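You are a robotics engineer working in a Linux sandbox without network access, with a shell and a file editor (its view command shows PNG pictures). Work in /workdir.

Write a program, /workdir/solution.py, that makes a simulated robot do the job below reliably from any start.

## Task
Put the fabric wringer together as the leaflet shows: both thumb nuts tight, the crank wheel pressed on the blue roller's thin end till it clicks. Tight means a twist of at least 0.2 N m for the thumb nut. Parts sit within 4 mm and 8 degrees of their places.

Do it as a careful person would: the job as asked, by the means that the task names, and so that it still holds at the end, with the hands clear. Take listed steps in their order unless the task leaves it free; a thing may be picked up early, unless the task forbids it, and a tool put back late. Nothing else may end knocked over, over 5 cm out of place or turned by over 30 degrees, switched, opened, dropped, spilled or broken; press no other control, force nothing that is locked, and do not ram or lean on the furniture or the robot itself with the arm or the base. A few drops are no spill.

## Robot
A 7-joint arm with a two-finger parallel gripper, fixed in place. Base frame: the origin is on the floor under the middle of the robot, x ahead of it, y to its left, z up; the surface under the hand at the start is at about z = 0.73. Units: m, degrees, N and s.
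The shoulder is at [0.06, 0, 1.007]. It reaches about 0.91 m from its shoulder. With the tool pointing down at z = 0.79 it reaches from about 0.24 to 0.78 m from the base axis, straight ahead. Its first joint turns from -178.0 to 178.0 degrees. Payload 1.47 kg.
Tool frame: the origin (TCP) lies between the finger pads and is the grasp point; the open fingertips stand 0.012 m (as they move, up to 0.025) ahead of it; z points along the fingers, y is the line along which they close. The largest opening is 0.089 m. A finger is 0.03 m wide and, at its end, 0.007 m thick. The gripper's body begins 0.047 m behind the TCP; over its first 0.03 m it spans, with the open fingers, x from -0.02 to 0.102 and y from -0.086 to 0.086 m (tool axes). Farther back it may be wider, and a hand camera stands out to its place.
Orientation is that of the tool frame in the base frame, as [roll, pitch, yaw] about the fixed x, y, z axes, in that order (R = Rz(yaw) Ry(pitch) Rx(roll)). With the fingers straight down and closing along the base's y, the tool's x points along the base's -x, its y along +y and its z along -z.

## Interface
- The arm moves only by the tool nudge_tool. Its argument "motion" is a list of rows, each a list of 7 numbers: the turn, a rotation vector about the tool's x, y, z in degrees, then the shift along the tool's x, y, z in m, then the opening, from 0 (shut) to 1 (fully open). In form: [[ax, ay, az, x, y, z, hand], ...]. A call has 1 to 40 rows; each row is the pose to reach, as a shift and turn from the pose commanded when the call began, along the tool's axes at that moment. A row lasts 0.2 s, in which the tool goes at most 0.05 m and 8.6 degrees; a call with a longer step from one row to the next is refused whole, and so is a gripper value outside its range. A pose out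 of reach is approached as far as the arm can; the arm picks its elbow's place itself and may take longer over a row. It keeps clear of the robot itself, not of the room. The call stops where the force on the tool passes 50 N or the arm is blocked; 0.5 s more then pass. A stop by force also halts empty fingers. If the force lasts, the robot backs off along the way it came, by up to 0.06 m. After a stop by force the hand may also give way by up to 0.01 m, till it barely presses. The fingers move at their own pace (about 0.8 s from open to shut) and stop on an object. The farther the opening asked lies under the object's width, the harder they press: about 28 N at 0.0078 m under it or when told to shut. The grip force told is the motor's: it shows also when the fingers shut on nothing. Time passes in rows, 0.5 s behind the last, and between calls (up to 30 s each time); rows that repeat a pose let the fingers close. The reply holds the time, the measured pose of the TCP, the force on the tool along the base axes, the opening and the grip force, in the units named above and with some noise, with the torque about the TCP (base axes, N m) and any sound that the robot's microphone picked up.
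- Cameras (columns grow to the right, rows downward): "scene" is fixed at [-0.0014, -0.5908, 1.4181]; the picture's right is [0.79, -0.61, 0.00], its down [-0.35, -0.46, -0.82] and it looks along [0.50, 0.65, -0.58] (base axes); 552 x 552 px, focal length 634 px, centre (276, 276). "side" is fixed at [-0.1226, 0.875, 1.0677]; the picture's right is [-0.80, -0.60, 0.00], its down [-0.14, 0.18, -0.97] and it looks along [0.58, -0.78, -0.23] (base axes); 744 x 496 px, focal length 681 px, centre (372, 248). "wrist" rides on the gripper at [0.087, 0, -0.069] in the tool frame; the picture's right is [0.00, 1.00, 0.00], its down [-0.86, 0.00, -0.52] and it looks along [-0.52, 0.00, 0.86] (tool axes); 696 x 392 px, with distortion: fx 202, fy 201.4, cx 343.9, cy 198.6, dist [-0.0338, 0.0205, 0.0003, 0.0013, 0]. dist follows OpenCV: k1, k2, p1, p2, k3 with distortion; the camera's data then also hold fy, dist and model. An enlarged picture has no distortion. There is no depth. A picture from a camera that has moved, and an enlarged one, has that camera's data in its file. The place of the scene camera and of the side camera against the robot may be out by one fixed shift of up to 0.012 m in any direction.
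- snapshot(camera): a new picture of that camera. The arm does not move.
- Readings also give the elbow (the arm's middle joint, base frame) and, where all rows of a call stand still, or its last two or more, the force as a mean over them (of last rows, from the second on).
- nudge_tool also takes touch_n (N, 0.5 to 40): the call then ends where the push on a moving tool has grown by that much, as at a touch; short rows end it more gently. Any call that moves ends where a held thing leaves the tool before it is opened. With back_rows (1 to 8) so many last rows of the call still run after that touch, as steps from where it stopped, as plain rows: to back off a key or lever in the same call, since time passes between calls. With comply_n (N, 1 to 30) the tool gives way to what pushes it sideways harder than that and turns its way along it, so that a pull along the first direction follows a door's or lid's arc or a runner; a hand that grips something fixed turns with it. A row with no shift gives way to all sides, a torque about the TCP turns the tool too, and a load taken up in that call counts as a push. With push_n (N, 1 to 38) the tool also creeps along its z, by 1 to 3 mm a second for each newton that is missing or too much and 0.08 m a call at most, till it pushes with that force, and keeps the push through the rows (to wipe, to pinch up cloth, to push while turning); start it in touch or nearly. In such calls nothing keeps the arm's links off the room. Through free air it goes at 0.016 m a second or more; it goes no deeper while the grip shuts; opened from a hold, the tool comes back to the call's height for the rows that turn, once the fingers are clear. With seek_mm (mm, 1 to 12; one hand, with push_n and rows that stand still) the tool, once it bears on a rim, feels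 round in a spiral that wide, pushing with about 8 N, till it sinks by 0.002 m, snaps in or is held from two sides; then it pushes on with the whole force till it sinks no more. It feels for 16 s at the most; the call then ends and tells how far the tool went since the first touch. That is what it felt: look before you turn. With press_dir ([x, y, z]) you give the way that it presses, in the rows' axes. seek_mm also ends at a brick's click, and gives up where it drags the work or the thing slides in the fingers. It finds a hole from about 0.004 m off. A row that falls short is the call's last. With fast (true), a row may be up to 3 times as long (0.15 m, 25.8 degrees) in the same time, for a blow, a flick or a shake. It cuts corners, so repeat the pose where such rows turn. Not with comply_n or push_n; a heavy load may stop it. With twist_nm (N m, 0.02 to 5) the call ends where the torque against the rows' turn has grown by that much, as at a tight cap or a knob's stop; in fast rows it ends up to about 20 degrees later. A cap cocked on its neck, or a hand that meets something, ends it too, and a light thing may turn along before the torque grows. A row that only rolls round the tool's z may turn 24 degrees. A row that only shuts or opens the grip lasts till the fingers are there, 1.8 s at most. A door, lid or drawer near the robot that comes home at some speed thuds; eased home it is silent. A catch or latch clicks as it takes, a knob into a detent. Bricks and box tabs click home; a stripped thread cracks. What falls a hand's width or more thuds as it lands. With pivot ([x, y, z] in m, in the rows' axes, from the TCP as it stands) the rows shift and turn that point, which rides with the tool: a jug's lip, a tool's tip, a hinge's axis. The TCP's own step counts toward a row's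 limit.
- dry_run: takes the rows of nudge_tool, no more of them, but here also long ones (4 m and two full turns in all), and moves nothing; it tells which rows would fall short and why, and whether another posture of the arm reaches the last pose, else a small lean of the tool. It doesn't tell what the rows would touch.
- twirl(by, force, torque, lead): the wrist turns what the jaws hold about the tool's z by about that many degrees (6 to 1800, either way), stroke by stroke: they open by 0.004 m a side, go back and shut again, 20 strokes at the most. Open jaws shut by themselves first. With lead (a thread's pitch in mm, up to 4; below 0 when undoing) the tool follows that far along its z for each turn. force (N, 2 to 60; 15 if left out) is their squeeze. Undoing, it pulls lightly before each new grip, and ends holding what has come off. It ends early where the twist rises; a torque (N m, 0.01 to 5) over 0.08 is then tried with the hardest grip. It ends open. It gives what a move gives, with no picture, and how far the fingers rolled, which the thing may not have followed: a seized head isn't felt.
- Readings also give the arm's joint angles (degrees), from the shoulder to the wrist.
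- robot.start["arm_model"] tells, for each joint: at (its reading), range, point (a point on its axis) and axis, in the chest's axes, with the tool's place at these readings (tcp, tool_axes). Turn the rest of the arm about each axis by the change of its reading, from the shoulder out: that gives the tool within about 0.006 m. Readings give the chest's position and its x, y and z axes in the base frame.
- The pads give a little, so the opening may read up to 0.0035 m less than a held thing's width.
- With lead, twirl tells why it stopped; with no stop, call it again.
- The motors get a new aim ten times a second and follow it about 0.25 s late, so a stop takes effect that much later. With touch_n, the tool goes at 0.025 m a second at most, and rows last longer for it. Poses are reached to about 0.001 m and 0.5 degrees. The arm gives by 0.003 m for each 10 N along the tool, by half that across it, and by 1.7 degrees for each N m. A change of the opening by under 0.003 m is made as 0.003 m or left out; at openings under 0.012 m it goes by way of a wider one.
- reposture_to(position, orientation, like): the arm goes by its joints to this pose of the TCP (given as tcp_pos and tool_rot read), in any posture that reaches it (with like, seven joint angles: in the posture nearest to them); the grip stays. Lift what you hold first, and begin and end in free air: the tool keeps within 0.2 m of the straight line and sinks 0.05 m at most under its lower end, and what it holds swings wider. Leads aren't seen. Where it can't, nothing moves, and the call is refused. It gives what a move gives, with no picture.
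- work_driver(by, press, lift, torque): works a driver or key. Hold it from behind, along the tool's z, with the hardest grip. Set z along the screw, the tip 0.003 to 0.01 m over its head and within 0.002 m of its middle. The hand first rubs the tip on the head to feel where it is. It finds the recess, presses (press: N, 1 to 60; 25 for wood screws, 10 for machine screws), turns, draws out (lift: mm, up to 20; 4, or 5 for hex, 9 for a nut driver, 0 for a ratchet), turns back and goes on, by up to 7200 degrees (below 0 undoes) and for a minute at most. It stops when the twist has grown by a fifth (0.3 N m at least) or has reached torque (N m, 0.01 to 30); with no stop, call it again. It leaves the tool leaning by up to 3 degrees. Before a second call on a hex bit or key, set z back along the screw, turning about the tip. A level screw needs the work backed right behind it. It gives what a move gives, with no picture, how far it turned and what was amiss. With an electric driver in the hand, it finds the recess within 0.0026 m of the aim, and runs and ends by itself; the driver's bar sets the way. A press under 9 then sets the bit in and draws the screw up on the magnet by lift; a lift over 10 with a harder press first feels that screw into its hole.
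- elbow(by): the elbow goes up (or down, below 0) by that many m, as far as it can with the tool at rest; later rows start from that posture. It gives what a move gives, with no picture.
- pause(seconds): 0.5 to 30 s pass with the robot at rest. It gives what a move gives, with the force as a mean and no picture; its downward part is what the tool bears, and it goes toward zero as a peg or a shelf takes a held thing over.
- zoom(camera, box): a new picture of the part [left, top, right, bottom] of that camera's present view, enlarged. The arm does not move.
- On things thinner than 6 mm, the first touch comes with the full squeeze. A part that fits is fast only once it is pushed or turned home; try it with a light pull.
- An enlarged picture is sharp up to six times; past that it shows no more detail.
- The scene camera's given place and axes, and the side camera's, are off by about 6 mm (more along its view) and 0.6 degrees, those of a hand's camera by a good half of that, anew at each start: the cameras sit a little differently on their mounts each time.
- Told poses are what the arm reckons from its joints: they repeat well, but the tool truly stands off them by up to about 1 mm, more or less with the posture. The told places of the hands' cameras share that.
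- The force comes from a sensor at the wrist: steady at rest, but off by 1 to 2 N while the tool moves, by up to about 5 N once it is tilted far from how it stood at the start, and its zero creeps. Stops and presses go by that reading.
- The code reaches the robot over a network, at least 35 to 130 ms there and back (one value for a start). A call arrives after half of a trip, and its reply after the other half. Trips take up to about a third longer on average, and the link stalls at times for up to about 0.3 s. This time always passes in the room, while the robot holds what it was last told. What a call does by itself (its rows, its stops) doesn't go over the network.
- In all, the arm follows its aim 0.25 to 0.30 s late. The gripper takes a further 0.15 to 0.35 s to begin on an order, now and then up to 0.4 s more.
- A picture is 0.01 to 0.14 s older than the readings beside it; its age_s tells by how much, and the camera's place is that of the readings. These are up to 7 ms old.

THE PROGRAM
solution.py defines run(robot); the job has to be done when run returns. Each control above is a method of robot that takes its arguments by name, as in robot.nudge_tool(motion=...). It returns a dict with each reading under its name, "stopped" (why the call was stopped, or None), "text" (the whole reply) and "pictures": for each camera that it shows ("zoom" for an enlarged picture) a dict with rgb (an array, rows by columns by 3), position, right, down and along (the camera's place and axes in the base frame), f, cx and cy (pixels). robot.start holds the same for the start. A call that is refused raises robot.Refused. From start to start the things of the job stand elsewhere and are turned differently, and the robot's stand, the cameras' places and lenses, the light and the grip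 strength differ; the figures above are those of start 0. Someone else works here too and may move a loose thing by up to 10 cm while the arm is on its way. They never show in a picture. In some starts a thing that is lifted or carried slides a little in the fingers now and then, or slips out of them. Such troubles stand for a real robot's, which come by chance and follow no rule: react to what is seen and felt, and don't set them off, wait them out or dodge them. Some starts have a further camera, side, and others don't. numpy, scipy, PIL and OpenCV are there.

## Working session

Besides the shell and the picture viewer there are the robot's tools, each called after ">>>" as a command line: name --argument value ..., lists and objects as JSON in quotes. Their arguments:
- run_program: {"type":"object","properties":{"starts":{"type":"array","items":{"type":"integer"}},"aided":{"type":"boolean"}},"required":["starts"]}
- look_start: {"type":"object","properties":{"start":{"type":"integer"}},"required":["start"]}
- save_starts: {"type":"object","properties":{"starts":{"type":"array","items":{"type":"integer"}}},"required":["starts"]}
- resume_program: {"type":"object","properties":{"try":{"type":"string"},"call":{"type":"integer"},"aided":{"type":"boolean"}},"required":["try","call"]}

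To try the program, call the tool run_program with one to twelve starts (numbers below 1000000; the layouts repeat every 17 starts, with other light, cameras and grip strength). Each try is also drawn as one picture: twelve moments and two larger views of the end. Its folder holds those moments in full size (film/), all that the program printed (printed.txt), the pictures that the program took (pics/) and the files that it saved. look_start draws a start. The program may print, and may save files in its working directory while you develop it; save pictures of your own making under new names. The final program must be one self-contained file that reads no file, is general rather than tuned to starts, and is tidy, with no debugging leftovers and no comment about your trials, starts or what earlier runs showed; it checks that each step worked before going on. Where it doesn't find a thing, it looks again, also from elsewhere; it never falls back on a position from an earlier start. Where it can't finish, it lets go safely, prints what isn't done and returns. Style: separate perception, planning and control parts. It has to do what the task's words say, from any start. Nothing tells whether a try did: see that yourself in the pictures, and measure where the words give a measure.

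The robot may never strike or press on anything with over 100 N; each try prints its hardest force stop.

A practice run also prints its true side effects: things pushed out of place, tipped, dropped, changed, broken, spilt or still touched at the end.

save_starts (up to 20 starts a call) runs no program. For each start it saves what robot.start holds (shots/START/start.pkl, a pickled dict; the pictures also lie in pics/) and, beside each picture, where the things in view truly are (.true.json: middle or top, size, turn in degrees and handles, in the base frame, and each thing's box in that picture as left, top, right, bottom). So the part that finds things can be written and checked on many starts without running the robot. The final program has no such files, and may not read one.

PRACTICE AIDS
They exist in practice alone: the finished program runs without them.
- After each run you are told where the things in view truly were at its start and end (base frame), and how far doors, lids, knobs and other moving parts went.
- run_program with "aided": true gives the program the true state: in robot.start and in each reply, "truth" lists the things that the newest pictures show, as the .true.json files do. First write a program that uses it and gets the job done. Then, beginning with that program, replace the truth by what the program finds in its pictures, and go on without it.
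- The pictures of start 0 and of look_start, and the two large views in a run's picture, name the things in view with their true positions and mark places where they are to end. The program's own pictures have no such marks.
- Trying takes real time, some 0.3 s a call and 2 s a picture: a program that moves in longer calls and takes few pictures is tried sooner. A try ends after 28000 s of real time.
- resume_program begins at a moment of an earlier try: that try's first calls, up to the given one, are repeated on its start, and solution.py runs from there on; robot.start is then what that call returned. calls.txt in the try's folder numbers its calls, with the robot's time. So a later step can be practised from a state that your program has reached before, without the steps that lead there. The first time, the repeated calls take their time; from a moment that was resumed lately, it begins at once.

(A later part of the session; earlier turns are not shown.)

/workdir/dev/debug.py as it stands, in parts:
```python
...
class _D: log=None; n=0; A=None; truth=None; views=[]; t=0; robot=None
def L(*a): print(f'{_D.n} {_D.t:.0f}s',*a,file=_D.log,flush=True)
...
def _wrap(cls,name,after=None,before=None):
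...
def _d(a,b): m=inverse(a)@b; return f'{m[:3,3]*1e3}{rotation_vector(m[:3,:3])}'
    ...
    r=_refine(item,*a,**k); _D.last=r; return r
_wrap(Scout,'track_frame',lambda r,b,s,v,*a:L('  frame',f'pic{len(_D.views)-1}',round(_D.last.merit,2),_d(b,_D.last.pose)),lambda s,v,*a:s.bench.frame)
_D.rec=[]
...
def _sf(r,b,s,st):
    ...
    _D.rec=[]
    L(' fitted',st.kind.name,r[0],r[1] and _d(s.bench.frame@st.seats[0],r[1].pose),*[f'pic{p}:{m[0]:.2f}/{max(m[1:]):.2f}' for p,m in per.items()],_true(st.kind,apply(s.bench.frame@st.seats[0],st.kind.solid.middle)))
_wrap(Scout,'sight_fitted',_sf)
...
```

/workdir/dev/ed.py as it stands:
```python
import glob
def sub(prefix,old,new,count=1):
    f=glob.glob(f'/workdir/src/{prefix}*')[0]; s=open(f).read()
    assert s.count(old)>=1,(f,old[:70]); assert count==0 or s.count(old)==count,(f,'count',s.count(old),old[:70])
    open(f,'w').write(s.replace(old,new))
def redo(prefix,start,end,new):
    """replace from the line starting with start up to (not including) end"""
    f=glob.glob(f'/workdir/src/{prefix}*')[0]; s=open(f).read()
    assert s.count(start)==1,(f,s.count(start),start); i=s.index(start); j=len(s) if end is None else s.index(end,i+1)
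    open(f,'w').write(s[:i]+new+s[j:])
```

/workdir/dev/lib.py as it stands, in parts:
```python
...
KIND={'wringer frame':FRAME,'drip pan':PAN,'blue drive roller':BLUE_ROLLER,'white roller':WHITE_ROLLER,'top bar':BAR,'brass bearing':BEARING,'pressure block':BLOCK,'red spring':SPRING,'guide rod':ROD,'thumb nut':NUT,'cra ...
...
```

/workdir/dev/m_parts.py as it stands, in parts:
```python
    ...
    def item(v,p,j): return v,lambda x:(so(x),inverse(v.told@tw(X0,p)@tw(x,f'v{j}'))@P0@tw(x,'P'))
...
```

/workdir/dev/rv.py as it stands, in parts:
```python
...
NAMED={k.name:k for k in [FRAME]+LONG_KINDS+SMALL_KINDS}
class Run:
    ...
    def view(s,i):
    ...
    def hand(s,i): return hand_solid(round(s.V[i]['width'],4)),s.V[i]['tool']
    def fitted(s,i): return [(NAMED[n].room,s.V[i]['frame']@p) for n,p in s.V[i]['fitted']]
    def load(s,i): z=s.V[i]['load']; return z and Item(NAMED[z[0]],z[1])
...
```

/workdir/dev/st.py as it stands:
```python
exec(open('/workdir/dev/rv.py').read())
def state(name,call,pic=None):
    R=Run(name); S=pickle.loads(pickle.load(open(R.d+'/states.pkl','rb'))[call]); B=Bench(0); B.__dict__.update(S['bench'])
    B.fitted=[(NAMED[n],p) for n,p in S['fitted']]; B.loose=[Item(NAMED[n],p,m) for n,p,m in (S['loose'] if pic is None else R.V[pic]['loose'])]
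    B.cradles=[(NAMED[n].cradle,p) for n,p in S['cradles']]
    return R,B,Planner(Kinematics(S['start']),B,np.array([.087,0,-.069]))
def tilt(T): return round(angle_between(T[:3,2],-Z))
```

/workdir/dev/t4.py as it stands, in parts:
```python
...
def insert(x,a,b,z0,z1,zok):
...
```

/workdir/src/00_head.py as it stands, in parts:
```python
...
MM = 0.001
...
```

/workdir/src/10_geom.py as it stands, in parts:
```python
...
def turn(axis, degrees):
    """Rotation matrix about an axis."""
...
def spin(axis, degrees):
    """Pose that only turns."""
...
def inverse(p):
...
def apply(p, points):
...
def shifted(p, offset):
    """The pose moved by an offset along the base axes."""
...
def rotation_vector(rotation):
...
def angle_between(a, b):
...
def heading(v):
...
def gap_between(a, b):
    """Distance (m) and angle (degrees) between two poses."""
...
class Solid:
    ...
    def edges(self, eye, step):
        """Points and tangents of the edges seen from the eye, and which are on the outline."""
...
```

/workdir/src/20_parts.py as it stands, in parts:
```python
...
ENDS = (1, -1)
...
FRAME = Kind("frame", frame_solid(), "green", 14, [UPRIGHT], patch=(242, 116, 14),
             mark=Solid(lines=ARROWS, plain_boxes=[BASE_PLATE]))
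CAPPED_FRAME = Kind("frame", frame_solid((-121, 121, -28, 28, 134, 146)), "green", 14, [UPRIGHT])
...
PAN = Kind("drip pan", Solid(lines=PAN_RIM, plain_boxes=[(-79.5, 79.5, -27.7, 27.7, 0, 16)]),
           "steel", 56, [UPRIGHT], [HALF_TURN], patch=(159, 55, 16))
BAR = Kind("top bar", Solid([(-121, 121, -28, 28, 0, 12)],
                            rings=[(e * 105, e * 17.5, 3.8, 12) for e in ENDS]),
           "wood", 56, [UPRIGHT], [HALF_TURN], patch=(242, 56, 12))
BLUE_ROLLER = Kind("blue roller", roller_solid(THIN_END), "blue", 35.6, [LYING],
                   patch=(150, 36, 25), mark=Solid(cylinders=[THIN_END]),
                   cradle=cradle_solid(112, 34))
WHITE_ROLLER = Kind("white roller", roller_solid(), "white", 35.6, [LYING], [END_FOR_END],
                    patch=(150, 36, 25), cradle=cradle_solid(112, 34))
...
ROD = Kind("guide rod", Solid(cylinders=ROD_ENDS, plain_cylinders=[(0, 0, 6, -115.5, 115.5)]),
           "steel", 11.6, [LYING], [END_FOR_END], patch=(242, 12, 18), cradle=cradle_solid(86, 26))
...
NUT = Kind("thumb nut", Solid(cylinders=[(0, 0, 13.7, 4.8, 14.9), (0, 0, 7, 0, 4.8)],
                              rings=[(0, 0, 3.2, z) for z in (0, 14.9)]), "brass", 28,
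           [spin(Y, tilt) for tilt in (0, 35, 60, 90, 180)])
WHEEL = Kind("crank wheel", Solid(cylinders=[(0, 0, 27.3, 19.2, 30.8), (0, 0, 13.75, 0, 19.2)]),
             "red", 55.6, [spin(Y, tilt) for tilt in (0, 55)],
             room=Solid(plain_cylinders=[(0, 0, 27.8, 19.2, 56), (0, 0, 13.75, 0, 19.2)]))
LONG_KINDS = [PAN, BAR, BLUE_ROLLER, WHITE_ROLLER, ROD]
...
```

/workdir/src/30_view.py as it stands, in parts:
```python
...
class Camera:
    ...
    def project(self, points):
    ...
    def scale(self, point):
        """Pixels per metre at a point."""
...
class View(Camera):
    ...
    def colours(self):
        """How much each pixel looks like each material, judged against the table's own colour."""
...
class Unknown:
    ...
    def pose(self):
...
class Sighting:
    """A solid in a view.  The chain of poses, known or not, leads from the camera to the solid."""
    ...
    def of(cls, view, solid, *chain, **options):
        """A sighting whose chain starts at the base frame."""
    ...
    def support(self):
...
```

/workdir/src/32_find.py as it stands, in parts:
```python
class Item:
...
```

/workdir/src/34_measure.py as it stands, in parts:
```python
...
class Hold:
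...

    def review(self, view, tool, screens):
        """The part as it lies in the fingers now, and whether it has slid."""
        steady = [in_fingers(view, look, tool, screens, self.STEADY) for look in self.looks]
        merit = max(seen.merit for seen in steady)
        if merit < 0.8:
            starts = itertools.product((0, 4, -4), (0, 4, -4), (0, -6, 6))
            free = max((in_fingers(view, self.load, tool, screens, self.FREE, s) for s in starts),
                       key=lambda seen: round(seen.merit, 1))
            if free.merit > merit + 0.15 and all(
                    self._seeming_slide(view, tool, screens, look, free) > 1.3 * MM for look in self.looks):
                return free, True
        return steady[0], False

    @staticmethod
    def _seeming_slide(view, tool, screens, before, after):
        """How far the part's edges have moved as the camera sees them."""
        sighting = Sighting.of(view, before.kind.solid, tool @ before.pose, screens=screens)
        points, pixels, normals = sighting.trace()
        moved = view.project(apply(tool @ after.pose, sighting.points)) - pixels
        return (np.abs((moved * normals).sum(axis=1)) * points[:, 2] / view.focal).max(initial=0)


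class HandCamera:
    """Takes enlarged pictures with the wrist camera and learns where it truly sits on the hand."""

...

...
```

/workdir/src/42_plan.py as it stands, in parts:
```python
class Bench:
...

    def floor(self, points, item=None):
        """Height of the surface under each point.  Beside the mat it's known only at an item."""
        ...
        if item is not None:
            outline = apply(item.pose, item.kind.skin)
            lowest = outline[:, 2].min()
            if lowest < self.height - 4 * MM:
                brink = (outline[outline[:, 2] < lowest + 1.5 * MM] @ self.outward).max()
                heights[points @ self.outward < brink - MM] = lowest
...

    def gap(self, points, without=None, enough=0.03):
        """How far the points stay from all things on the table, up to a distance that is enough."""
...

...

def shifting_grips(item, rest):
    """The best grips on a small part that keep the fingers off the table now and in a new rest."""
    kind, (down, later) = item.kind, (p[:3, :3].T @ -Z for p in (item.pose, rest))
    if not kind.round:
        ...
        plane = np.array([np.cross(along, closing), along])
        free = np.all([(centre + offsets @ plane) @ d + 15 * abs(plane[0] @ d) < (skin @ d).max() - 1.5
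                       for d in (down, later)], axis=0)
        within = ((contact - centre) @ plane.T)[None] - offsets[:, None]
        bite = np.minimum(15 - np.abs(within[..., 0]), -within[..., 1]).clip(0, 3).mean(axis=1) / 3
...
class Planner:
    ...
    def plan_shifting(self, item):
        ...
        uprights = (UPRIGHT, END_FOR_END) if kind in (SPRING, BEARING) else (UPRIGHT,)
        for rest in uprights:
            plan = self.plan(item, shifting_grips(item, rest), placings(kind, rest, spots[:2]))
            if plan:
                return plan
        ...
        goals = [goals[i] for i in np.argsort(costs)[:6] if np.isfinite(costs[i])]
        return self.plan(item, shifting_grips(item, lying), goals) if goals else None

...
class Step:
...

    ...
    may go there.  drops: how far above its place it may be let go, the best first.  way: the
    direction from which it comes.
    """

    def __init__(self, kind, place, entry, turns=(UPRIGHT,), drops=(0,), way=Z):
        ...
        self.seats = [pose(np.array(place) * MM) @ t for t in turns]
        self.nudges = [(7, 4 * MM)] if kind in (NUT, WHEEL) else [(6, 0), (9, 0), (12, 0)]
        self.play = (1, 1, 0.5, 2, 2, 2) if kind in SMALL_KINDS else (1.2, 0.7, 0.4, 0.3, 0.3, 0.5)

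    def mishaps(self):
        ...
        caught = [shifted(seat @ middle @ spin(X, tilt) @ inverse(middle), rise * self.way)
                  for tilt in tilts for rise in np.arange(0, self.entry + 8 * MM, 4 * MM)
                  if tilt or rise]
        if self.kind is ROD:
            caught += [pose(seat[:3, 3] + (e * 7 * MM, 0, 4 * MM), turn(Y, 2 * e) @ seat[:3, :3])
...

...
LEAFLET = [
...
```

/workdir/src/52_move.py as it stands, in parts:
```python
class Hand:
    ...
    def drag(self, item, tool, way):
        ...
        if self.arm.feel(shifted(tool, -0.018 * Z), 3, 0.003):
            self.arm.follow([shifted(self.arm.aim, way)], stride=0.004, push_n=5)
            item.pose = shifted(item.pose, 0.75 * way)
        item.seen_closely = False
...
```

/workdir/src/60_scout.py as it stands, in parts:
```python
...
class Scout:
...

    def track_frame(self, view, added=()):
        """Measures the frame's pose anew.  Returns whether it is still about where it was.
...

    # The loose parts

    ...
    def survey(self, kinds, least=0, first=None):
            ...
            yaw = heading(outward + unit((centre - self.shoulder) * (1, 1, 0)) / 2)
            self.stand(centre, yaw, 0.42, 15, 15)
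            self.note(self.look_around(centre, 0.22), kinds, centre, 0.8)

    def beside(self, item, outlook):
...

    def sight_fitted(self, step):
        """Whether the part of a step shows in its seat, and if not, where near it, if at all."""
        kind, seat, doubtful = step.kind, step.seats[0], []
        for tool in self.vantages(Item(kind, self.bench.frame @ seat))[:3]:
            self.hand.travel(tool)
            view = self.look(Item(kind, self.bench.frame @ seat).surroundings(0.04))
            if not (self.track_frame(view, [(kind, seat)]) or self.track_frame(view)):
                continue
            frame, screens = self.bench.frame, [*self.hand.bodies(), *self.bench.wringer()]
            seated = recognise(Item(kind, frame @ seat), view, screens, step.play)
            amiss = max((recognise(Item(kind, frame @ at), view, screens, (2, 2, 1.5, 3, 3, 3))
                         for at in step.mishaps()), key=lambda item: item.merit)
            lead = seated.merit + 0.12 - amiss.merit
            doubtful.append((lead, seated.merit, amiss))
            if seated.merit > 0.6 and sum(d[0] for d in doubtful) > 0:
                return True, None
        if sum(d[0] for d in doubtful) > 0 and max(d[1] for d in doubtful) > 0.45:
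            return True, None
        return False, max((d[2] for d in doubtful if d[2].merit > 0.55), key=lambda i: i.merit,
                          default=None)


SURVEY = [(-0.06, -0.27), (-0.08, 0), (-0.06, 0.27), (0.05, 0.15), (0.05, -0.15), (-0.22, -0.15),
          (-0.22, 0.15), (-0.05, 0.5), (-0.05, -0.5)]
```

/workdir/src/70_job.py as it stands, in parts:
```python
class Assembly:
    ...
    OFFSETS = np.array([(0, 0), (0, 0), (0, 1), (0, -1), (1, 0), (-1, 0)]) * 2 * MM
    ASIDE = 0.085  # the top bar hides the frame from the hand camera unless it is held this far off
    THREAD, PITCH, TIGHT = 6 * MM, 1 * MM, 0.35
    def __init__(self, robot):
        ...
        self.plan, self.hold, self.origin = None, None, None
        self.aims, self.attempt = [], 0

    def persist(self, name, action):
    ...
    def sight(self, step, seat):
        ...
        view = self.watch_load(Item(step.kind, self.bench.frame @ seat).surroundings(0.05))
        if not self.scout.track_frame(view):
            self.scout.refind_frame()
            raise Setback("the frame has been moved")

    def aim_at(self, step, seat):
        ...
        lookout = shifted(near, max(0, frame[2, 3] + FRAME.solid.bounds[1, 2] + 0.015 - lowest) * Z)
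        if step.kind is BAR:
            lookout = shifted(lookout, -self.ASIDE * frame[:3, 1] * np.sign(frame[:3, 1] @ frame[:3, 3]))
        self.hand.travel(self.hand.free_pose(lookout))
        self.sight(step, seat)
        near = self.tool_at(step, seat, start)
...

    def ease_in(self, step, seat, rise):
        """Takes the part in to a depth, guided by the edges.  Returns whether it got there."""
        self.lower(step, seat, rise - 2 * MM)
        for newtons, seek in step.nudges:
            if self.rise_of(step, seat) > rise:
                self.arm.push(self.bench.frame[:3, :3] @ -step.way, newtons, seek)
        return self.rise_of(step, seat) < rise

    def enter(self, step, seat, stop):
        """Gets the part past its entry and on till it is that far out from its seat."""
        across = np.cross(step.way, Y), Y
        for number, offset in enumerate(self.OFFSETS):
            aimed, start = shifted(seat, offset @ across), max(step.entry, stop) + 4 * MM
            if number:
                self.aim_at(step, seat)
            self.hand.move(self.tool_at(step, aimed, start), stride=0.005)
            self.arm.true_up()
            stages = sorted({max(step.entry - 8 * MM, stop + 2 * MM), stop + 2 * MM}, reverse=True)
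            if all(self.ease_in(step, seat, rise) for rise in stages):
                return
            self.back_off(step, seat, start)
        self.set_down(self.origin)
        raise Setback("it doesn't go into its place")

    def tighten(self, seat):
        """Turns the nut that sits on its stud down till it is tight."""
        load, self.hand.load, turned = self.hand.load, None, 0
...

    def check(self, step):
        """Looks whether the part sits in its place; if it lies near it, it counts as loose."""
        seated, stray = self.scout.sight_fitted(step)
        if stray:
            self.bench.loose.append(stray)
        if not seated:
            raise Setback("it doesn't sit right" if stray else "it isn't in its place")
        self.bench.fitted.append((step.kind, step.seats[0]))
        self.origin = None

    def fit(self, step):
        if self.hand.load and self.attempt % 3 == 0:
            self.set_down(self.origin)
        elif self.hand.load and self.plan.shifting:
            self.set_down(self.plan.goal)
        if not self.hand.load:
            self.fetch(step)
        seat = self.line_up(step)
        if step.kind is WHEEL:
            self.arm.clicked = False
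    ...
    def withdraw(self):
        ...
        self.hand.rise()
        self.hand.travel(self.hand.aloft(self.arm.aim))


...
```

View /workdir/dev/m.png

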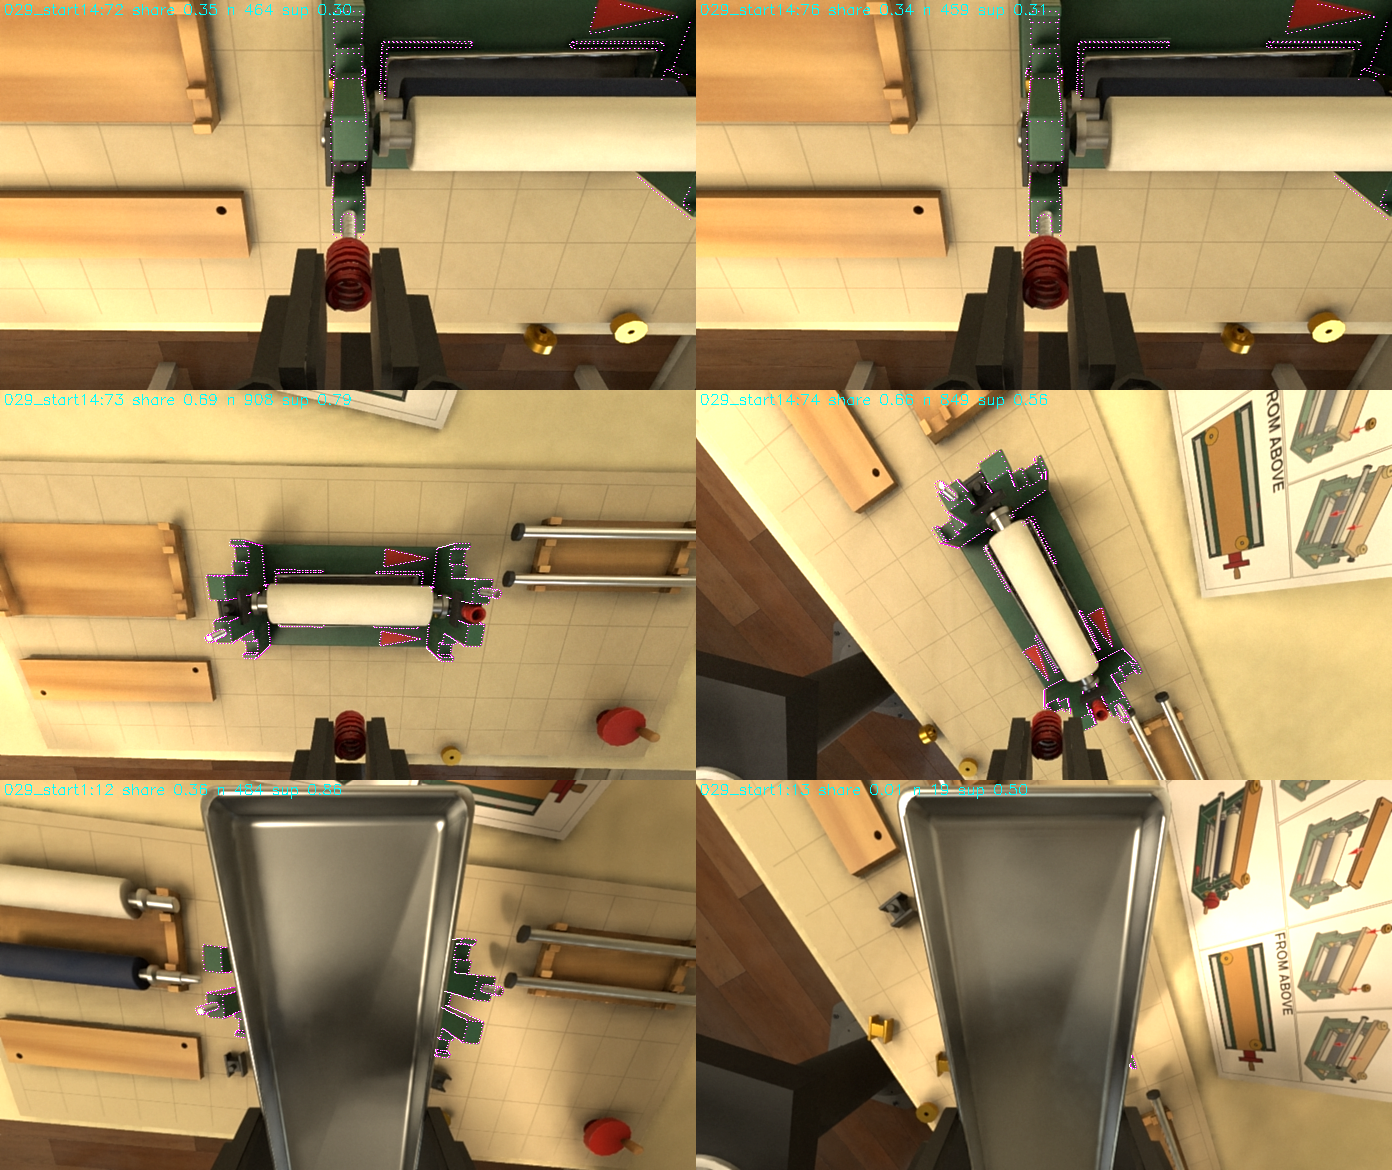

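```bash
cd /workdir && cat > dev/h1.py <<'E'
exec(open('/workdir/dev/rv.py').read())
def sup(S,sel):
    import copy; T=copy.copy(S)
    for a in('points','tangents','outline','by_red'): setattr(T,a,getattr(S,a)[sel])
    return T.support()
rng=np.random.default_rng(0); rows=[]
for name in sys.argv[1:]:
    R=Run(name)
    for i,z in enumerate(R.V):
        if z['frame'] is None or i<9 or z['by'] not in('look_at_load','sight_fitted'): continue
        if np.linalg.norm(z['tool'][:2,3]-z['frame'][:2,3])>.17 or z['tool'][2,3]<.80: continue
        v=R.view(i); l=R.load(i); capped=any(n=='top bar' for n,_ in z['fitted'])
        sc=[R.hand(i),*[(NAMED[n].room,z['frame']@p) for n,p in z['fitted'] if n!='top bar']]+([(l.kind.room,z['tool']@l.pose)] if l else [])
        out=[]
        for off in (0,1):
            f=z['frame']
            if off: f=shifted(f,rng.uniform(.02,.07)*turn(Z,rng.uniform(0,360))@X)@spin(Z,rng.uniform(-5,5))
            seen=Item(CAPPED_FRAME if capped else FRAME,f)
            for reach in (4*MM,2*MM): seen=refine(seen,[v],(4,4,1,0,0,1.5),reach,[sc])
            S=Sighting.of(v,*seen.body,screens=sc)
            out+=[seen.merit,sup(S,S.outline),S.outline.sum(),coloured_share(v,Item(FRAME,seen.pose),sc+([(BAR.room,f@LEAFLET[9].seats[0])] if capped else [])),S.share]
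            if not off: d=inverse(f)@seen.pose; dd=[*d[:3,3]*1e3,rotation_vector(d[:3,:3])[2]]
        rows.append((name,i,len(z['fitted']),bool(l),out,dd))
pickle.dump(rows,open(f'/tmp/h1_{sys.argv[1]}.pkl','wb'))
E
OMP_NUM_THREADS=1 python dev/h1.py 029_start14 029_start1 029_start7 027_start3 & OMP_NUM_THREADS=1 python dev/h1.py 029_start16 029_start2 027_start9; wait
cat > /tmp/t.py <<'E'
import pickle,glob,numpy as np
np.set_printoptions(precision=2,suppress=True,linewidth=170)
rows=sum((pickle.load(open(f,'rb')) for f in glob.glob('/tmp/h1_*.pkl')),[])
for n in range(15):
  for l in (True,False):
    r=[x for x in rows if x[2]==n and x[3]==l]
    if not r: continue
    o=np.array([x[4] for x in r]); d=np.array([x[5] for x in r])
    print(n,'L' if l else '-',len(r),'min',o[:,:5].min(0),'moved max',o[:,[5,6,8]].max(0),'|d|max',np.abs(d).max(0))
E
python /tmp/t.py
```

```text
0 L 19 min [0.16 0.   3.   0.12 0.01] moved max [0.38 0.42 0.89] |d|max [1.87 1.78 0.55 0.48]
0 - 12 min [  0.71   0.89 253.     0.65   0.83] moved max [0.27 0.31 0.6 ] |d|max [1.79 0.64 1.02 0.64]
1 L 13 min [0.49 0.   5.   0.73 0.38] moved max [0.32 0.32 0.61] |d|max [0.86 1.05 1.12 0.11]
1 - 6 min [  0.85   0.68 156.     0.78   0.35] moved max [0.32 0.47 0.57] |d|max [0.75 0.8  0.73 0.21]
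2 L 12 min [ 0.74  0.73 92.    0.74  0.5 ] moved max [0.29 0.23 0.73] |d|max [0.29 0.99 1.65 0.11]
2 - 6 min [  0.8    0.92 168.     0.83   0.38] moved max [0.34 0.37 0.61] |d|max [0.35 0.5  1.64 0.31]
3 L 12 min [ 0.77  0.81 66.    0.76  0.11] moved max [0.33 0.3  0.65] |d|max [0.34 0.61 0.85 0.24]
3 - 6 min [  0.59   0.8  289.     0.83   0.67] moved max [0.27 0.32 0.63] |d|max [0.97 0.99 0.68 0.08]
4 L 16 min [ 0.69  0.69 58.    0.67  0.11] moved max [0.38 0.43 0.73] |d|max [0.77 1.12 0.6  0.17]
4 - 6 min [  0.73   0.83 398.     0.77   0.77] moved max [0.31 0.31 0.5 ] |d|max [0.47 0.79 0.73 0.11]
5 L 13 min [ 0.71  0.8  57.    0.84  0.37] moved max [0.36 0.29 0.72] |d|max [0.66 0.61 0.89 0.06]
5 - 6 min [ 0.67  0.48 20.    0.79  0.3 ] moved max [0.54 0.65 0.78] |d|max [0.7  0.55 1.17 0.1 ]
6 L 12 min [ 0.71  0.37 52.    0.83  0.36] moved max [0.34 0.23 0.67] |d|max [0.49 1.38 1.37 0.08]
6 - 6 min [ 0.64  0.34 23.    0.85  0.28] moved max [0.28 0.29 0.81] |d|max [0.55 0.44 1.71 0.1 ]
7 L 12 min [ 0.62  0.75 49.    0.85  0.35] moved max [0.31 0.3  0.69] |d|max [0.44 1.22 1.25 0.13]
7 - 6 min [ 0.71  0.61 22.    0.76  0.24] moved max [0.45 0.19 0.74] |d|max [0.68 0.86 1.54 0.19]
8 L 18 min [ 0.38  0.14 44.    0.86  0.32] moved max [0.36 0.28 0.89] |d|max [0.66 1.77 1.51 0.8 ]
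8 - 5 min [ 0.74  0.67 20.    0.85  0.24] moved max [0.33 0.42 0.75] |d|max [0.31 0.39 1.9  0.09]
9 L 12 min [0. 0. 0. 0. 0.] moved max [0.35 0.38 0.48] |d|max [0.87 0.73 0.38 0.4 ]
9 - 5 min [  0.38   0.42 235.     0.56   0.64] moved max [0.27 0.23 0.41] |d|max [0.77 0.16 0.96 0.27]
10 L 10 min [  0.51   0.05 103.     0.58   0.43] moved max [0.26 0.3  0.64] |d|max [0.89 0.6  1.65 0.39]
10 - 6 min [ 0.45  0.04 77.    0.61  0.41] moved max [0.34 0.69 0.79] |d|max [1.26 0.74 1.5  0.14]
11 L 12 min [  0.46   0.03 105.     0.81   0.48] moved max [0.33 0.24 0.84] |d|max [1.01 0.94 2.08 0.54]
11 - 5 min [ 0.6   0.69 91.    0.81  0.44] moved max [0.26 0.23 0.76] |d|max [0.66 0.71 0.7  0.24]
12 L 12 min [ 0.55  0.46 73.    0.43  0.21] moved max [0.31 0.33 0.67] |d|max [1.32 0.95 1.03 0.23]
12 - 6 min [  0.47   0.39 201.     0.54   0.58] moved max [0.22 0.18 0.28] |d|max [1.03 1.61 2.12 0.28]
13 L 13 min [ 0.55  0.1  75.    0.81  0.36] moved max [0.4  0.41 0.65] |d|max [0.97 0.73 3.16 0.57]
13 - 6 min [  0.46   0.31 108.     0.2    0.63] moved max [0.25 0.25 0.32] |d|max [1.42 1.03 2.15 0.32]
14 - 6 min [ 0.46  0.02 45.    0.64  0.36] moved max [0.32 0.29 0.46] |d|max [1.06 1.75 1.8  0.37]
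```

```bash
cd /workdir && cat > dev/h2.py <<'E'
exec(open('/workdir/dev/rv.py').read())
def tmid(l):
    m=np.vstack(l.kind.room.hulls); return (m.min(0)+m.max(0))/2
def err(z,l):
    c=[t for t in z['truth'] if KIND.get(t['name']) is l.kind]
    if not c: return np.full(3,np.nan),np.nan
    T=z['tool']; t=min(c,key=lambda t:np.linalg.norm(t['centre']-T[:3,3])); e=(apply(inverse(T),t['centre'])-apply(l.pose,tmid(l)))*1e3
    return e,t['tilt']-angle_between((T@l.pose)[:3,2],Z)
def seqs(R):
    cur=[]
    for i,z in enumerate(R.V):
        if z['load'] and z['by']=='look_at_load': cur.append(i)
        elif not z['load'] and cur: yield cur; cur=[]
def args(R,i): return R.view(i),R.V[i]['tool'],[R.hand(i),(FRAME.solid,R.V[i]['frame']),*R.fitted(i)]
if __name__=='__main__':
  rows=[]
  for name in sys.argv[1:]:
    R=Run(name)
    for s in seqs(R):
        l=R.load(s[0])
        if name[:3]=='027' and l.kind in(ROD,BAR): continue
        H=Hold(l,*args(R,s[0])); e0,a0=err(R.V[s[0]],H.load)
        for i in s[1:4]:
            r,slid=H.review(*args(R,i)); e1,a1=err(R.V[i],H.load); e,a=err(R.V[i],r)
            rows.append((l.kind.name,name,i,e0,e1-e0,a1-a0,slid,e,a,r.merit))
  pickle.dump(rows,open(f'/tmp/h2_{sys.argv[1]}.pkl','wb'))
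E
cat > dev/h2r.py <<'E'
import pickle,glob,sys,numpy as np
np.set_printoptions(precision=1,suppress=True,linewidth=170)
rows=sum((pickle.load(open(f,'rb')) for f in glob.glob('/tmp/h2_*.pkl')),[])
for k in dict.fromkeys(r[0] for r in rows):
    rs=[r for r in rows if r[0]==k]; calm=[r for r in rs if not r[6] and np.hypot(r[4][0],r[4][2])<2.2 and abs(r[5])<2]
    print('##',k,len(rs),'calm',len(calm),'x err rms/max',*np.round([np.sqrt(np.nanmean([r[7][0]**2 for r in calm])),np.nanmax([abs(r[7][0]) for r in calm])],1),'merit min',round(min(r[9] for r in calm),2))
    for r in rs:
        if not any(r is c for c in calm) and np.isfinite(r[5]): print('  ',r[1][:3]+r[1][9:],r[2],'true',r[4][::2],round(r[5]),'FLAG' if r[6] else '-','err',r[7][::2],round(r[8]),round(r[9],2))
E
cat > dev/h2.sh <<'E'
cd /workdir; rm -f /tmp/h2_*.pkl; OMP_NUM_THREADS=1 python dev/h2.py 029_start14 029_start1 029_start7 027_start3 027_start4 027_start1 027_start14 & OMP_NUM_THREADS=1 python dev/h2.py 029_start16 029_start2 027_start9 027_start16 027_start2 027_start7; wait; python dev/h2r.py
E
bash dev/h2.sh
```

```text
## drip pan 56 calm 38 x err rms/max 1.3 4.4 merit min 0.15
   0292 12 true [-0.7 -0.7] 0 FLAG err [-0.6 -1.8] -2 0.89
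   0292 17 true [-0.5 -0.3] 0 FLAG err [-0.8 -1.6] -2 0.96
   0292 18 true [0.7 0. ] 0 FLAG err [ 0.1 -3.4] -2 0.75
   0292 22 true [-0.9 -0.2] 0 FLAG err [-0.6 -1.3] -2 0.95
   0292 27 true [-1.2 -0.1] 0 FLAG err [ 0.9 -0. ] -1 0.97
   0272 11 true [-0.2 -0.1] 0 FLAG err [ 0.1 -0.1] -1 0.84
   02914 12 true [0.7 0.2] 0 FLAG err [ 4.1 -0.7] -3 0.76
   0291 15 true [ 0.7 -0.3] 0 FLAG err [ 1.4 -0.8] -1 0.77
   0291 24 true [-0.6 -0.3] 0 FLAG err [-0.4 -3.9] -1 0.8
   0297 11 true [ 0.  -0.5] 0 FLAG err [-1.  -1.7] -3 0.76
   0297 18 true [0.1 0.3] 1 FLAG err [-0.3  1.5] 0 0.75
   0297 24 true [-1.2  0.4] 0 FLAG err [3.2 1.1] -1 0.77
   0273 10 true [ 0.7 -0.1] 4 - err [1.3 0.3] 2 0.6
   0273 11 true [-0.3 -0.6] 4 FLAG err [0.7 1.2] 2 0.87
   0274 10 true [-0.2 -0.1] 0 FLAG err [ 0.3 -0.8] -1 0.87
   0274 16 true [ 0.3 -0. ] 0 FLAG err [-0.8 -0.8] -1 0.79
   0271 11 true [ 1.9 -0.6] 0 FLAG err [ 0.6 -0.1] -1 0.79
   02714 15 true [-0.5 -0.3] 0 FLAG err [-1.4 -1.3] -3 0.78
## bearing 52 calm 51 x err rms/max 1.0 2.4 merit min 0.01
   0279 15 true [0.3 1.5] 0 FLAG err [ 2.1 -1.2] -1 0.91
## blue roller 24 calm 24 x err rms/max 0.6 1.2 merit min 0.52
## white roller 40 calm 27 x err rms/max 0.7 1.5 merit min 0.24
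   02916 40 true [-2.   2.5] -2 - err [-0.8  3.8] -2 0.52
   02916 41 true [-1.9  2.8] -2 FLAG err [-0.5  3.1] -5 0.74
   02916 42 true [-0.7  2.6] 4 FLAG err [1.3 1.5] 2 0.73
   02916 46 true [-1.8  4.4] -4 FLAG err [-0.4  2.1] -7 0.59
   02916 47 true [1.6 5.4] -1 FLAG err [1.8 2.1] -8 0.89
   02916 51 true [-1.7  0.6] 0 FLAG err [-0.8  3.1] -2 0.75
   02716 30 true [-2.6  0.1] 0 - err [-0.7  1.6] 0 0.6
   02716 31 true [-0.1 -0.1] 4 - err [1.7 1.4] 4 0.65
   02716 34 true [-2.5  3.9] -4 FLAG err [-0.5  1.7] -7 0.63
   02716 35 true [-0.2  4. ] -2 FLAG err [1.3 1.1] -10 0.93
   02716 38 true [-1.6  0.5] 0 FLAG err [-0.1  2.1] -1 0.68
   02716 39 true [-0.2  0.6] 4 - err [1.2 2.3] 4 0.52
   02716 43 true [-1.   0.5] -1 FLAG err [0.1 4.2] -2 0.67
## pressure block 50 calm 48 x err rms/max 1.1 1.9 merit min 0.16
   02916 65 true [1.7 2.7] 0 FLAG err [ 2.8 -0.9] 0 0.95
   02916 66 true [0.8 3. ] 1 FLAG err [ 1.6 -1.1] 1 0.93
## spring 48 calm 48 x err rms/max 0.9 1.7 merit min 0.72
## top bar 6 calm 5 x err rms/max 1.1 1.5 merit min 0.9
   02916 96 true [-2.1  0.7] 0 - err [-0.9  1.8] 0 0.97
## thumb nut 41 calm 41 x err rms/max 1.4 2.6 merit min 0.75
## guide rod 18 calm 10 x err rms/max 0.6 1.2 merit min 0.05
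   02916 162 true [ 4.2 -0.8] -2 FLAG err [ 1.6 -0.9] -5 0.82
   02916 163 true [2.3 0.5] 5 FLAG err [-0.7  1.6] 1 0.74
   02916 167 true [ 2.  -0.1] 0 FLAG err [1.9 3.7] 1 0.87
   02916 168 true [0.5 0.1] -3 - err [-0.2  1.6] -3 0.74
   02916 172 true [ 2.3 -0.8] 0 - err [1.5 0.8] 0 0.75
   02916 173 true [ 3.2 -1.2] 0 - err [2.4 0.3] 0 0.75
   0292 108 true [-1.  -0.8] 0 FLAG err [0.6 4.4] 2 0.85
   0292 109 true [0.  0.3] -4 - err [ 0.7 -0.1] -4 0.73
## crank wheel 20 calm 18 x err rms/max 1.8 2.9 merit min 0.4
   0291 113 true [ 1.  -0.7] -1 FLAG err [0.2 1.2] 1 0.95
   02714 115 true [-0.2  0.1] -2 - err [ 3.1 -1.2] -2 0.56
```

```bash
cd /workdir && cat > /tmp/e.py <<'E'
import sys; sys.path.insert(0,'/workdir/dev')
from ed import *
# Hold
redo('34','    def review(self','    @staticmethod\n    def _seeming','''    def review(self, view, tool, screens):
        """The part as it lies in the fingers now, and whether it had better be gripped anew.

        Of a long part only the slide along its length counts: its end lies under the camera, and
        the rest is felt.  The pan mirrors too much for a picture to tell even that.
        """
        steady = [in_fingers(view, look, tool, screens, self.STEADY) for look in self.looks]
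        merit = max(seen.merit for seen in steady)
        if merit < 0.8 and self.load.kind is not PAN:
            starts = itertools.product((0, 4, -4), (0, 4, -4), (0, -6, 6))
            free = max((in_fingers(view, self.load, tool, screens, self.FREE, s) for s in starts),
                       key=lambda seen: round(seen.merit, 1))
            if free.merit > merit + 0.15:
                if free.kind in LONG_KINDS:
                    slide = (free.middle - self.load.middle) * X
                    return Item(free.kind, shifted(self.load.pose, slide), free.merit), False
                if min(self._seeming_slide(view, tool, screens, look, free)
                       for look in self.looks) > 1.3 * MM:
                    return free, True
        return steady[0], False

''')
sub('34','''class HandCamera:''','''def frames_near(view, frame):
    """Poses around a former one at which the frame's green shows best, whatever is fitted in it."""
    rim = [(x, e * 50, 14) for e in ENDS for x in range(-90, 31, 12)]
    rim += [(a * 105, e * y, z) for a in ENDS for e in ENDS for y, z in ((33, 75), (45, 64))] * 2
    around = [(x, e * 70, 0) for e in ENDS for x in range(-110, 111, 22)]
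    around += [(e * 135, y, 0) for e in ENDS for y in (-50, -30, 30, 50)]
    weights = np.r_[np.full(len(rim), 1 / len(rim)), np.full(len(around), -0.6 / len(around))]
    green = cv2.GaussianBlur(view.colours["green"], (0, 0), 3 * MM * view.scale(frame[:3, 3]))
    shifts = np.array(list(itertools.product(*[range(-120, 121, 5)] * 2, [0]))) * MM
    found = []
    for yaw in range(-45, 46, 3):
        turned = frame @ spin(Z, yaw)
        pixels = view.project(apply(turned, np.array(rim + around) * MM) + shifts[:, None])
        merits = cv2.remap(green, pixels.astype(np.float32), None, cv2.INTER_LINEAR) @ weights
        found.append((merits.max(), shifted(turned, shifts[merits.argmax()])))
    best = [where for _, where in sorted(found, key=lambda f: -f[0])[:3]]
    return [where @ pose(slide * MM * X) for where in best for slide in (0, -8, 8, -16, 16)]


class HandCamera:''')
# frame tracking
redo('60','    def track_frame','    # The loose parts','''    def fit_frame(self, view, guess, spread, added=()):
        """The frame fitted to a view; added are (kind, seat) pairs taken to be fitted too."""
        fitted = [*self.bench.fitted, *added]
        capped = any(kind is BAR for kind, _ in fitted)
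        seen = Item(CAPPED_FRAME if capped else FRAME, self.bench.on_mat(guess))
        for reach in (max(4, spread[0]) * MM, 2 * MM):
            parts = [(kind.room, seen.pose @ at) for kind, at in fitted if kind is not BAR]
            seen = refine(seen, [view], spread, reach, [[*self.hand.bodies(), *parts]])
        seen.merit += 0.08 * capped
        return seen

    def track_frame(self, view, added=()):
        """Measures the frame's pose anew.  Returns False if it fails to show where it ought to."""
        seen = self.fit_frame(view, self.bench.frame, (4, 4, 1, 0, 0, 0.05), added)
        if seen.share < 0.08:
            return True
        if seen.merit > 0.44:
            self.bench.frame = seen.pose
        return seen.merit > 0.44

    def refind_frame(self):
        """Looks for a frame that may have been moved, from one side after another."""
        frame = self.bench.frame
        across = heading(frame[:3, 1] * np.sign(frame[:3, 1] @ (frame[:3, 3] - self.shoulder)))
        for yaw in across + np.array([0, 35, -35]):
            self.stand(frame[:3, 3], yaw, 0.36, 15, 10)
            view = self.look_around(frame[:3, 3], 0.22)
            seen = max((self.fit_frame(view, guess, (7, 7, 1, 0, 0, 3))
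                        for guess in [frame, *frames_near(view, frame)]), key=lambda i: i.merit)
            if seen.merit > 0.5:
                self.bench.frame = seen.pose
                return
        raise Setback("the frame is nowhere to be seen")

''')
sub('60','''            self.stand(centre, yaw, 0.42, 15, 15)
            self.note(self.look_around(centre, 0.22), kinds, centre, 0.8)
''','''            tool = self.planner.within_reach(viewpoint(self.camera, centre, yaw, 0.42, 15, 15),
                                             self.hand.cloud())
            if tool is not None:
                self.hand.travel(tool)
                self.note(self.look_around(centre, 0.22), kinds, centre, 0.8)
''')
redo('60','    def sight_fitted','SURVEY =','''    def sight_fitted(self, step):
        """How surely the part of a step shows in its seat, and where else it seems to be caught."""
        kind, seat, looks = step.kind, step.seats[0], []
        for tool in self.vantages(Item(kind, self.bench.frame @ seat))[:3]:
            self.hand.travel(tool)
            view = self.look(Item(kind, self.bench.frame @ seat).surroundings(0.04))
            self.track_frame(view, [(kind, seat)])
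            frame, screens = self.bench.frame, [*self.hand.bodies(), *self.bench.wringer()]
            seated = recognise(Item(kind, frame @ seat), view, screens, step.play)
            amiss = max((recognise(Item(kind, frame @ at), view, screens, (2, 2, 1.5, 3, 3, 3))
                         for at in step.mishaps()), key=lambda item: item.merit)
            looks.append((seated, amiss))
            lead = sum(seated.merit + 0.12 - amiss.merit for seated, amiss in looks)
            if seated.merit > 0.6 and lead > 0:
                break
        seated, amiss = (max(items, key=lambda item: item.merit) for items in zip(*looks))
        return seated.merit, amiss if lead < 0 and amiss.merit > 0.55 else None


''')
# plan
sub('42','''def shifting_grips(item, rest):
    """The best grips on a small part that keep the fingers off the table now and in a new rest."""
''','''def shifting_grips(item, rest, sunk=0.0):
    """The best grips on a small part that keep the fingers off the table now and in a new rest.

    sunk: how far the part now reaches below the surface that the fingers have to clear.
    """
''')
sub('42','''        free = np.all([(centre + offsets @ plane) @ d + 15 * abs(plane[0] @ d) < (skin @ d).max() - 1.5
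                       for d in (down, later)], axis=0)
''','''        free = np.all([(centre + offsets @ plane) @ d + 15 * abs(plane[0] @ d) < (skin @ d).max() - gap
                       for d, gap in ((down, 1.5 + sunk / MM), (later, 1.5))], axis=0)
''')
sub('42','''        for rest in uprights:
            plan = self.plan(item, shifting_grips(item, rest), placings(kind, rest, spots[:2]))
''','''        depths = {0.0, self.bench.sunk(item)}

        def grips_for(rest):
            return [grip for sunk in depths for grip in shifting_grips(item, rest, sunk)]

        for rest in uprights:
            plan = self.plan(item, grips_for(rest), placings(kind, rest, spots[:2]))
''')
sub('42','self.plan(item, shifting_grips(item, lying), goals) if goals','self.plan(item, grips_for(lying), goals) if goals')
redo('42','    def floor(self','    def gap(self','''    def sunk(self, item):
        """How far an item reaches below the mat's top, if it lies beside the mat."""
        depth = self.height - apply(item.pose, item.kind.skin)[:, 2].min()
        return depth if depth > 4 * MM else 0.0

    def floor(self, points, item=None):
        """Height of the surface under each point.  Beside the mat it's known only at an item."""
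        heights = np.full(len(points), self.height)
        if item is not None and self.sunk(item):
            outline = apply(item.pose, item.kind.skin)
            foot = outline[outline[:, 2] < outline[:, 2].min() + 1.5 * MM]
            heights[points @ self.outward < (foot @ self.outward).max() - MM] -= self.sunk(item)
        return heights

''')
sub('42','''        outline = apply(item.pose, item.kind.skin)
        central =''','''        outline = apply(item.pose, item.kind.skin)
        if abs(outline[:, 2].min() - self.bench.height) > 4 * MM:
            return None
        central =''')
sub('52','''            self.arm.follow([shifted(self.arm.aim, way)], stride=0.004, push_n=5)
''','''            self.arm.follow([shifted(self.arm.aim, -MM * Z)])
            self.arm.feel(shifted(self.arm.aim, way), 10, 0.004)
''')
sub('42','''        self.nudges = [(7, 4 * MM)] if kind in (NUT, WHEEL) else [(6, 0), (9, 0), (12, 0)]
''','''        self.nudges = [(7, 4 * MM)] if kind in (NUT, WHEEL) else [(6, 0), (9, 0), (12, 0)]
        self.slack = {PAN: 1.3, ROD: 4.5, BAR: 7, BLUE_ROLLER: 7, WHITE_ROLLER: 7}.get(kind, 2) * MM
''')
sub('42','''    direction from which it comes.
''','''    direction from which it comes.  Nudges are the pushes (N) that help it in, each with how far
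    around it feels for the way.  Slack is how far short of its place it may seem to stop.
''')
sub('42','''                  for tilt in tilts for rise in np.arange(0, self.entry + 8 * MM, 4 * MM)
                  if tilt or rise]
''','''                  for tilt in tilts for rise in np.arange(0, self.entry + 8 * MM, 4 * MM)
                  if tilt or rise > self.slack + 3 * MM * (self.kind is PAN)]
''')
# job
sub('70','''        self.aims, self.attempt = [], 0
''','''        self.aims, self.attempt, self.frame_checked = [], 0, False
''')
sub('70','''        if not self.scout.track_frame(view):
            self.scout.refind_frame()
            raise Setback("the frame has been moved")
''','''        if not self.scout.track_frame(view) and not self.frame_checked:
            self.aims = []
            self.set_down(self.origin)
            self.scout.refind_frame()
            self.frame_checked = True
            raise Setback("the frame didn't show where it was")
''')
sub('70','if step.kind is BAR:\n            lookout','if step.kind in (BAR, PAN):\n            lookout')
sub('70','''        if step.kind is BAR:
            self.watch_load()
        else:
''','''        if step.kind is BAR:
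            self.watch_load()
        elif step.kind is not PAN:
''')
sub('70',"ASIDE = 0.085  # the top bar hides the frame from the hand camera unless it is held this far off","ASIDE = 0.085  # a wide part hides the frame from the hand camera unless it is held this far off")
redo('70','    def ease_in','    def tighten','''    def ease_in(self, step, seat, rise):
        """Takes the part in to a depth, guided by the edges.  Returns whether it got there."""
        self.lower(step, seat, rise)
        for newtons, seek in step.nudges:
            if self.rise_of(step, seat) > rise + step.slack:
                self.arm.push(self.bench.frame[:3, :3] @ -step.way, newtons, seek)
        return self.rise_of(step, seat) < rise + step.slack

    def enter(self, step, seat, stop):
        """Gets the part past its entry and on till it is that far out from its seat."""
        across = np.cross(step.way, Y), Y
        for number, offset in enumerate(self.OFFSETS):
            aimed, start = shifted(seat, offset @ across), max(step.entry, stop) + 5 * MM
            if number:
                self.aim_at(step, seat)
            self.hand.move(self.tool_at(step, aimed, start), stride=0.005)
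            self.arm.true_up()
            stages = sorted({max(step.entry - 8 * MM - step.slack, stop), stop}, reverse=True)
            if all(self.ease_in(step, seat, rise) for rise in stages):
                return
            self.back_off(step, seat, start)
        self.set_down(self.origin)
        self.frame_checked = False
        raise Setback("it doesn't go into its place")

''')
redo('70','    def check(self','    def fit(self','''    def check(self, step):
        """Looks whether the part sits in its place; if it is caught on the way, it counts as loose."""
        merit, stray = self.scout.sight_fitted(step)
        if stray:
            self.bench.loose.append(stray)
            self.scout.inspect(stray)
            seat = self.bench.frame @ step.seats[0]
            distance, angle = gap_between(stray.nearest_likeness(seat), seat)
            if distance > 3 * MM or angle > 7:
                raise Setback("it doesn't sit right")
            self.bench.loose.remove(stray)
        elif merit < 0.45:
            self.scout.survey([step.kind], first=self.bench.frame[:3, 3])
            if merit < 0.25 or not self.bench.lacks(step.kind):
                raise Setback("it isn't in its place")
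        self.bench.fitted.append((step.kind, step.seats[0]))
        self.origin, self.frame_checked = None, False

''')
sub('70','''        self.hand.travel(self.hand.aloft(self.arm.aim))
''','''        self.hand.travel(self.hand.free_pose(self.hand.aloft(self.arm.aim)))
''')
E
python /tmp/e.py; python - <<'E'
s=open('/workdir/dev/debug.py').read()
s=s.replace("L(' fitted',st.kind.name,r[0],","L(' fitted',st.kind.name,round(r[0],2),")
s=s.replace("f'pic{len(_D.views)-1}',round(_D.last.merit,2),_d(b,_D.last.pose))","f'pic{len(_D.views)-1}',round(_D.last.merit,2),round(_D.last.share,2),_d(b,_D.last.pose))")
s+="_wrap(Scout,'refind_frame',lambda r,b,s:L(' refind',_d(b,s.bench.frame)),lambda s:s.bench.frame)\n"
open('/workdir/dev/debug.py','w').write(s)
E
cat > /tmp/t.py <<'E'
exec(open('/workdir/dev/st.py').read())
R,B,P=state('029_start16',492)
for a,b in ((112,113),(114,115),(118,119),(137,138)):
    it=[Item(NUT,p) for n,p,m in R.V[b]['loose'] if n=='thumb nut'][0]
    vs=[R.view(a),R.view(b)]; s=locate(it,vs,[[R.hand(a)],[R.hand(b)]],B.height)
    B.loose=[i for i in B.loose if i.kind is not NUT]+[s]; t0=time.time()
    p=P.plan_shifting(s); print(b,'  plan',p and (round(p.cost,1),round(p.grip.cost,1),tilt(p.pick),tilt(p.goal@p.grip.pose),p.goal[2,2]),round(time.time()-t0))
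rng=np.random.default_rng(1)
for name,i in (('029_start14',73),('029_start14',74),('029_start1',3),('029_start1',len(Run('029_start1').V)-1),('029_start2',len(Run('029_start2').V)-1)):
    R=Run(name); v=R.view(i); f=R.V[max(i,9)]['frame']
    for _ in range(2):
        g=shifted(f,rng.uniform(.03,.1)*turn(Z,rng.uniform(0,360))@X)@spin(Z,rng.uniform(-30,30)); t0=time.time()
        G=frames_near(v,g); d=min((inverse(f)@q for q in G),key=lambda d:np.linalg.norm(d[:3,3])); print(name,i,d[:2,3]*1e3,round(rotation_vector(d[:3,:3])[2],1),round(time.time()-t0,1))
E
OMP_NUM_THREADS=1 python /tmp/t.py
```

```text
113   plan (np.float64(2.8), np.float64(0.8), 0, 49, np.float64(1.0)) 2
115   plan (np.float64(0.9), np.float64(0.8), 0, 16, np.float64(1.0)) 3
119   plan (np.float64(0.9), np.float64(0.8), 0, 16, np.float64(1.0)) 3
138   plan (np.float64(0.9), np.float64(0.8), 0, 38, np.float64(1.0)) 2
029_start14 73 [2.04 1.73] -0.4 0.4
029_start14 73 [-0.56 -1.61] -4.6 0.4
029_start14 74 [-1.01  2.49] -0.0 0.4
029_start14 74 [-1.62  2.71] -0.7 0.4
029_start1 3 [3.94 7.51] -2.8 0.4
029_start1 3 [0.98 8.24] -2.8 0.4
029_start1 120 [  0.97 -15.33] 12.0 0.3
029_start1 120 [-2.73 81.46] 1.8 0.4
029_start2 127 [-2.41 15.67] 2.5 0.4
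029_start2 127 [-1.09 13.21] -4.8 0.3
```

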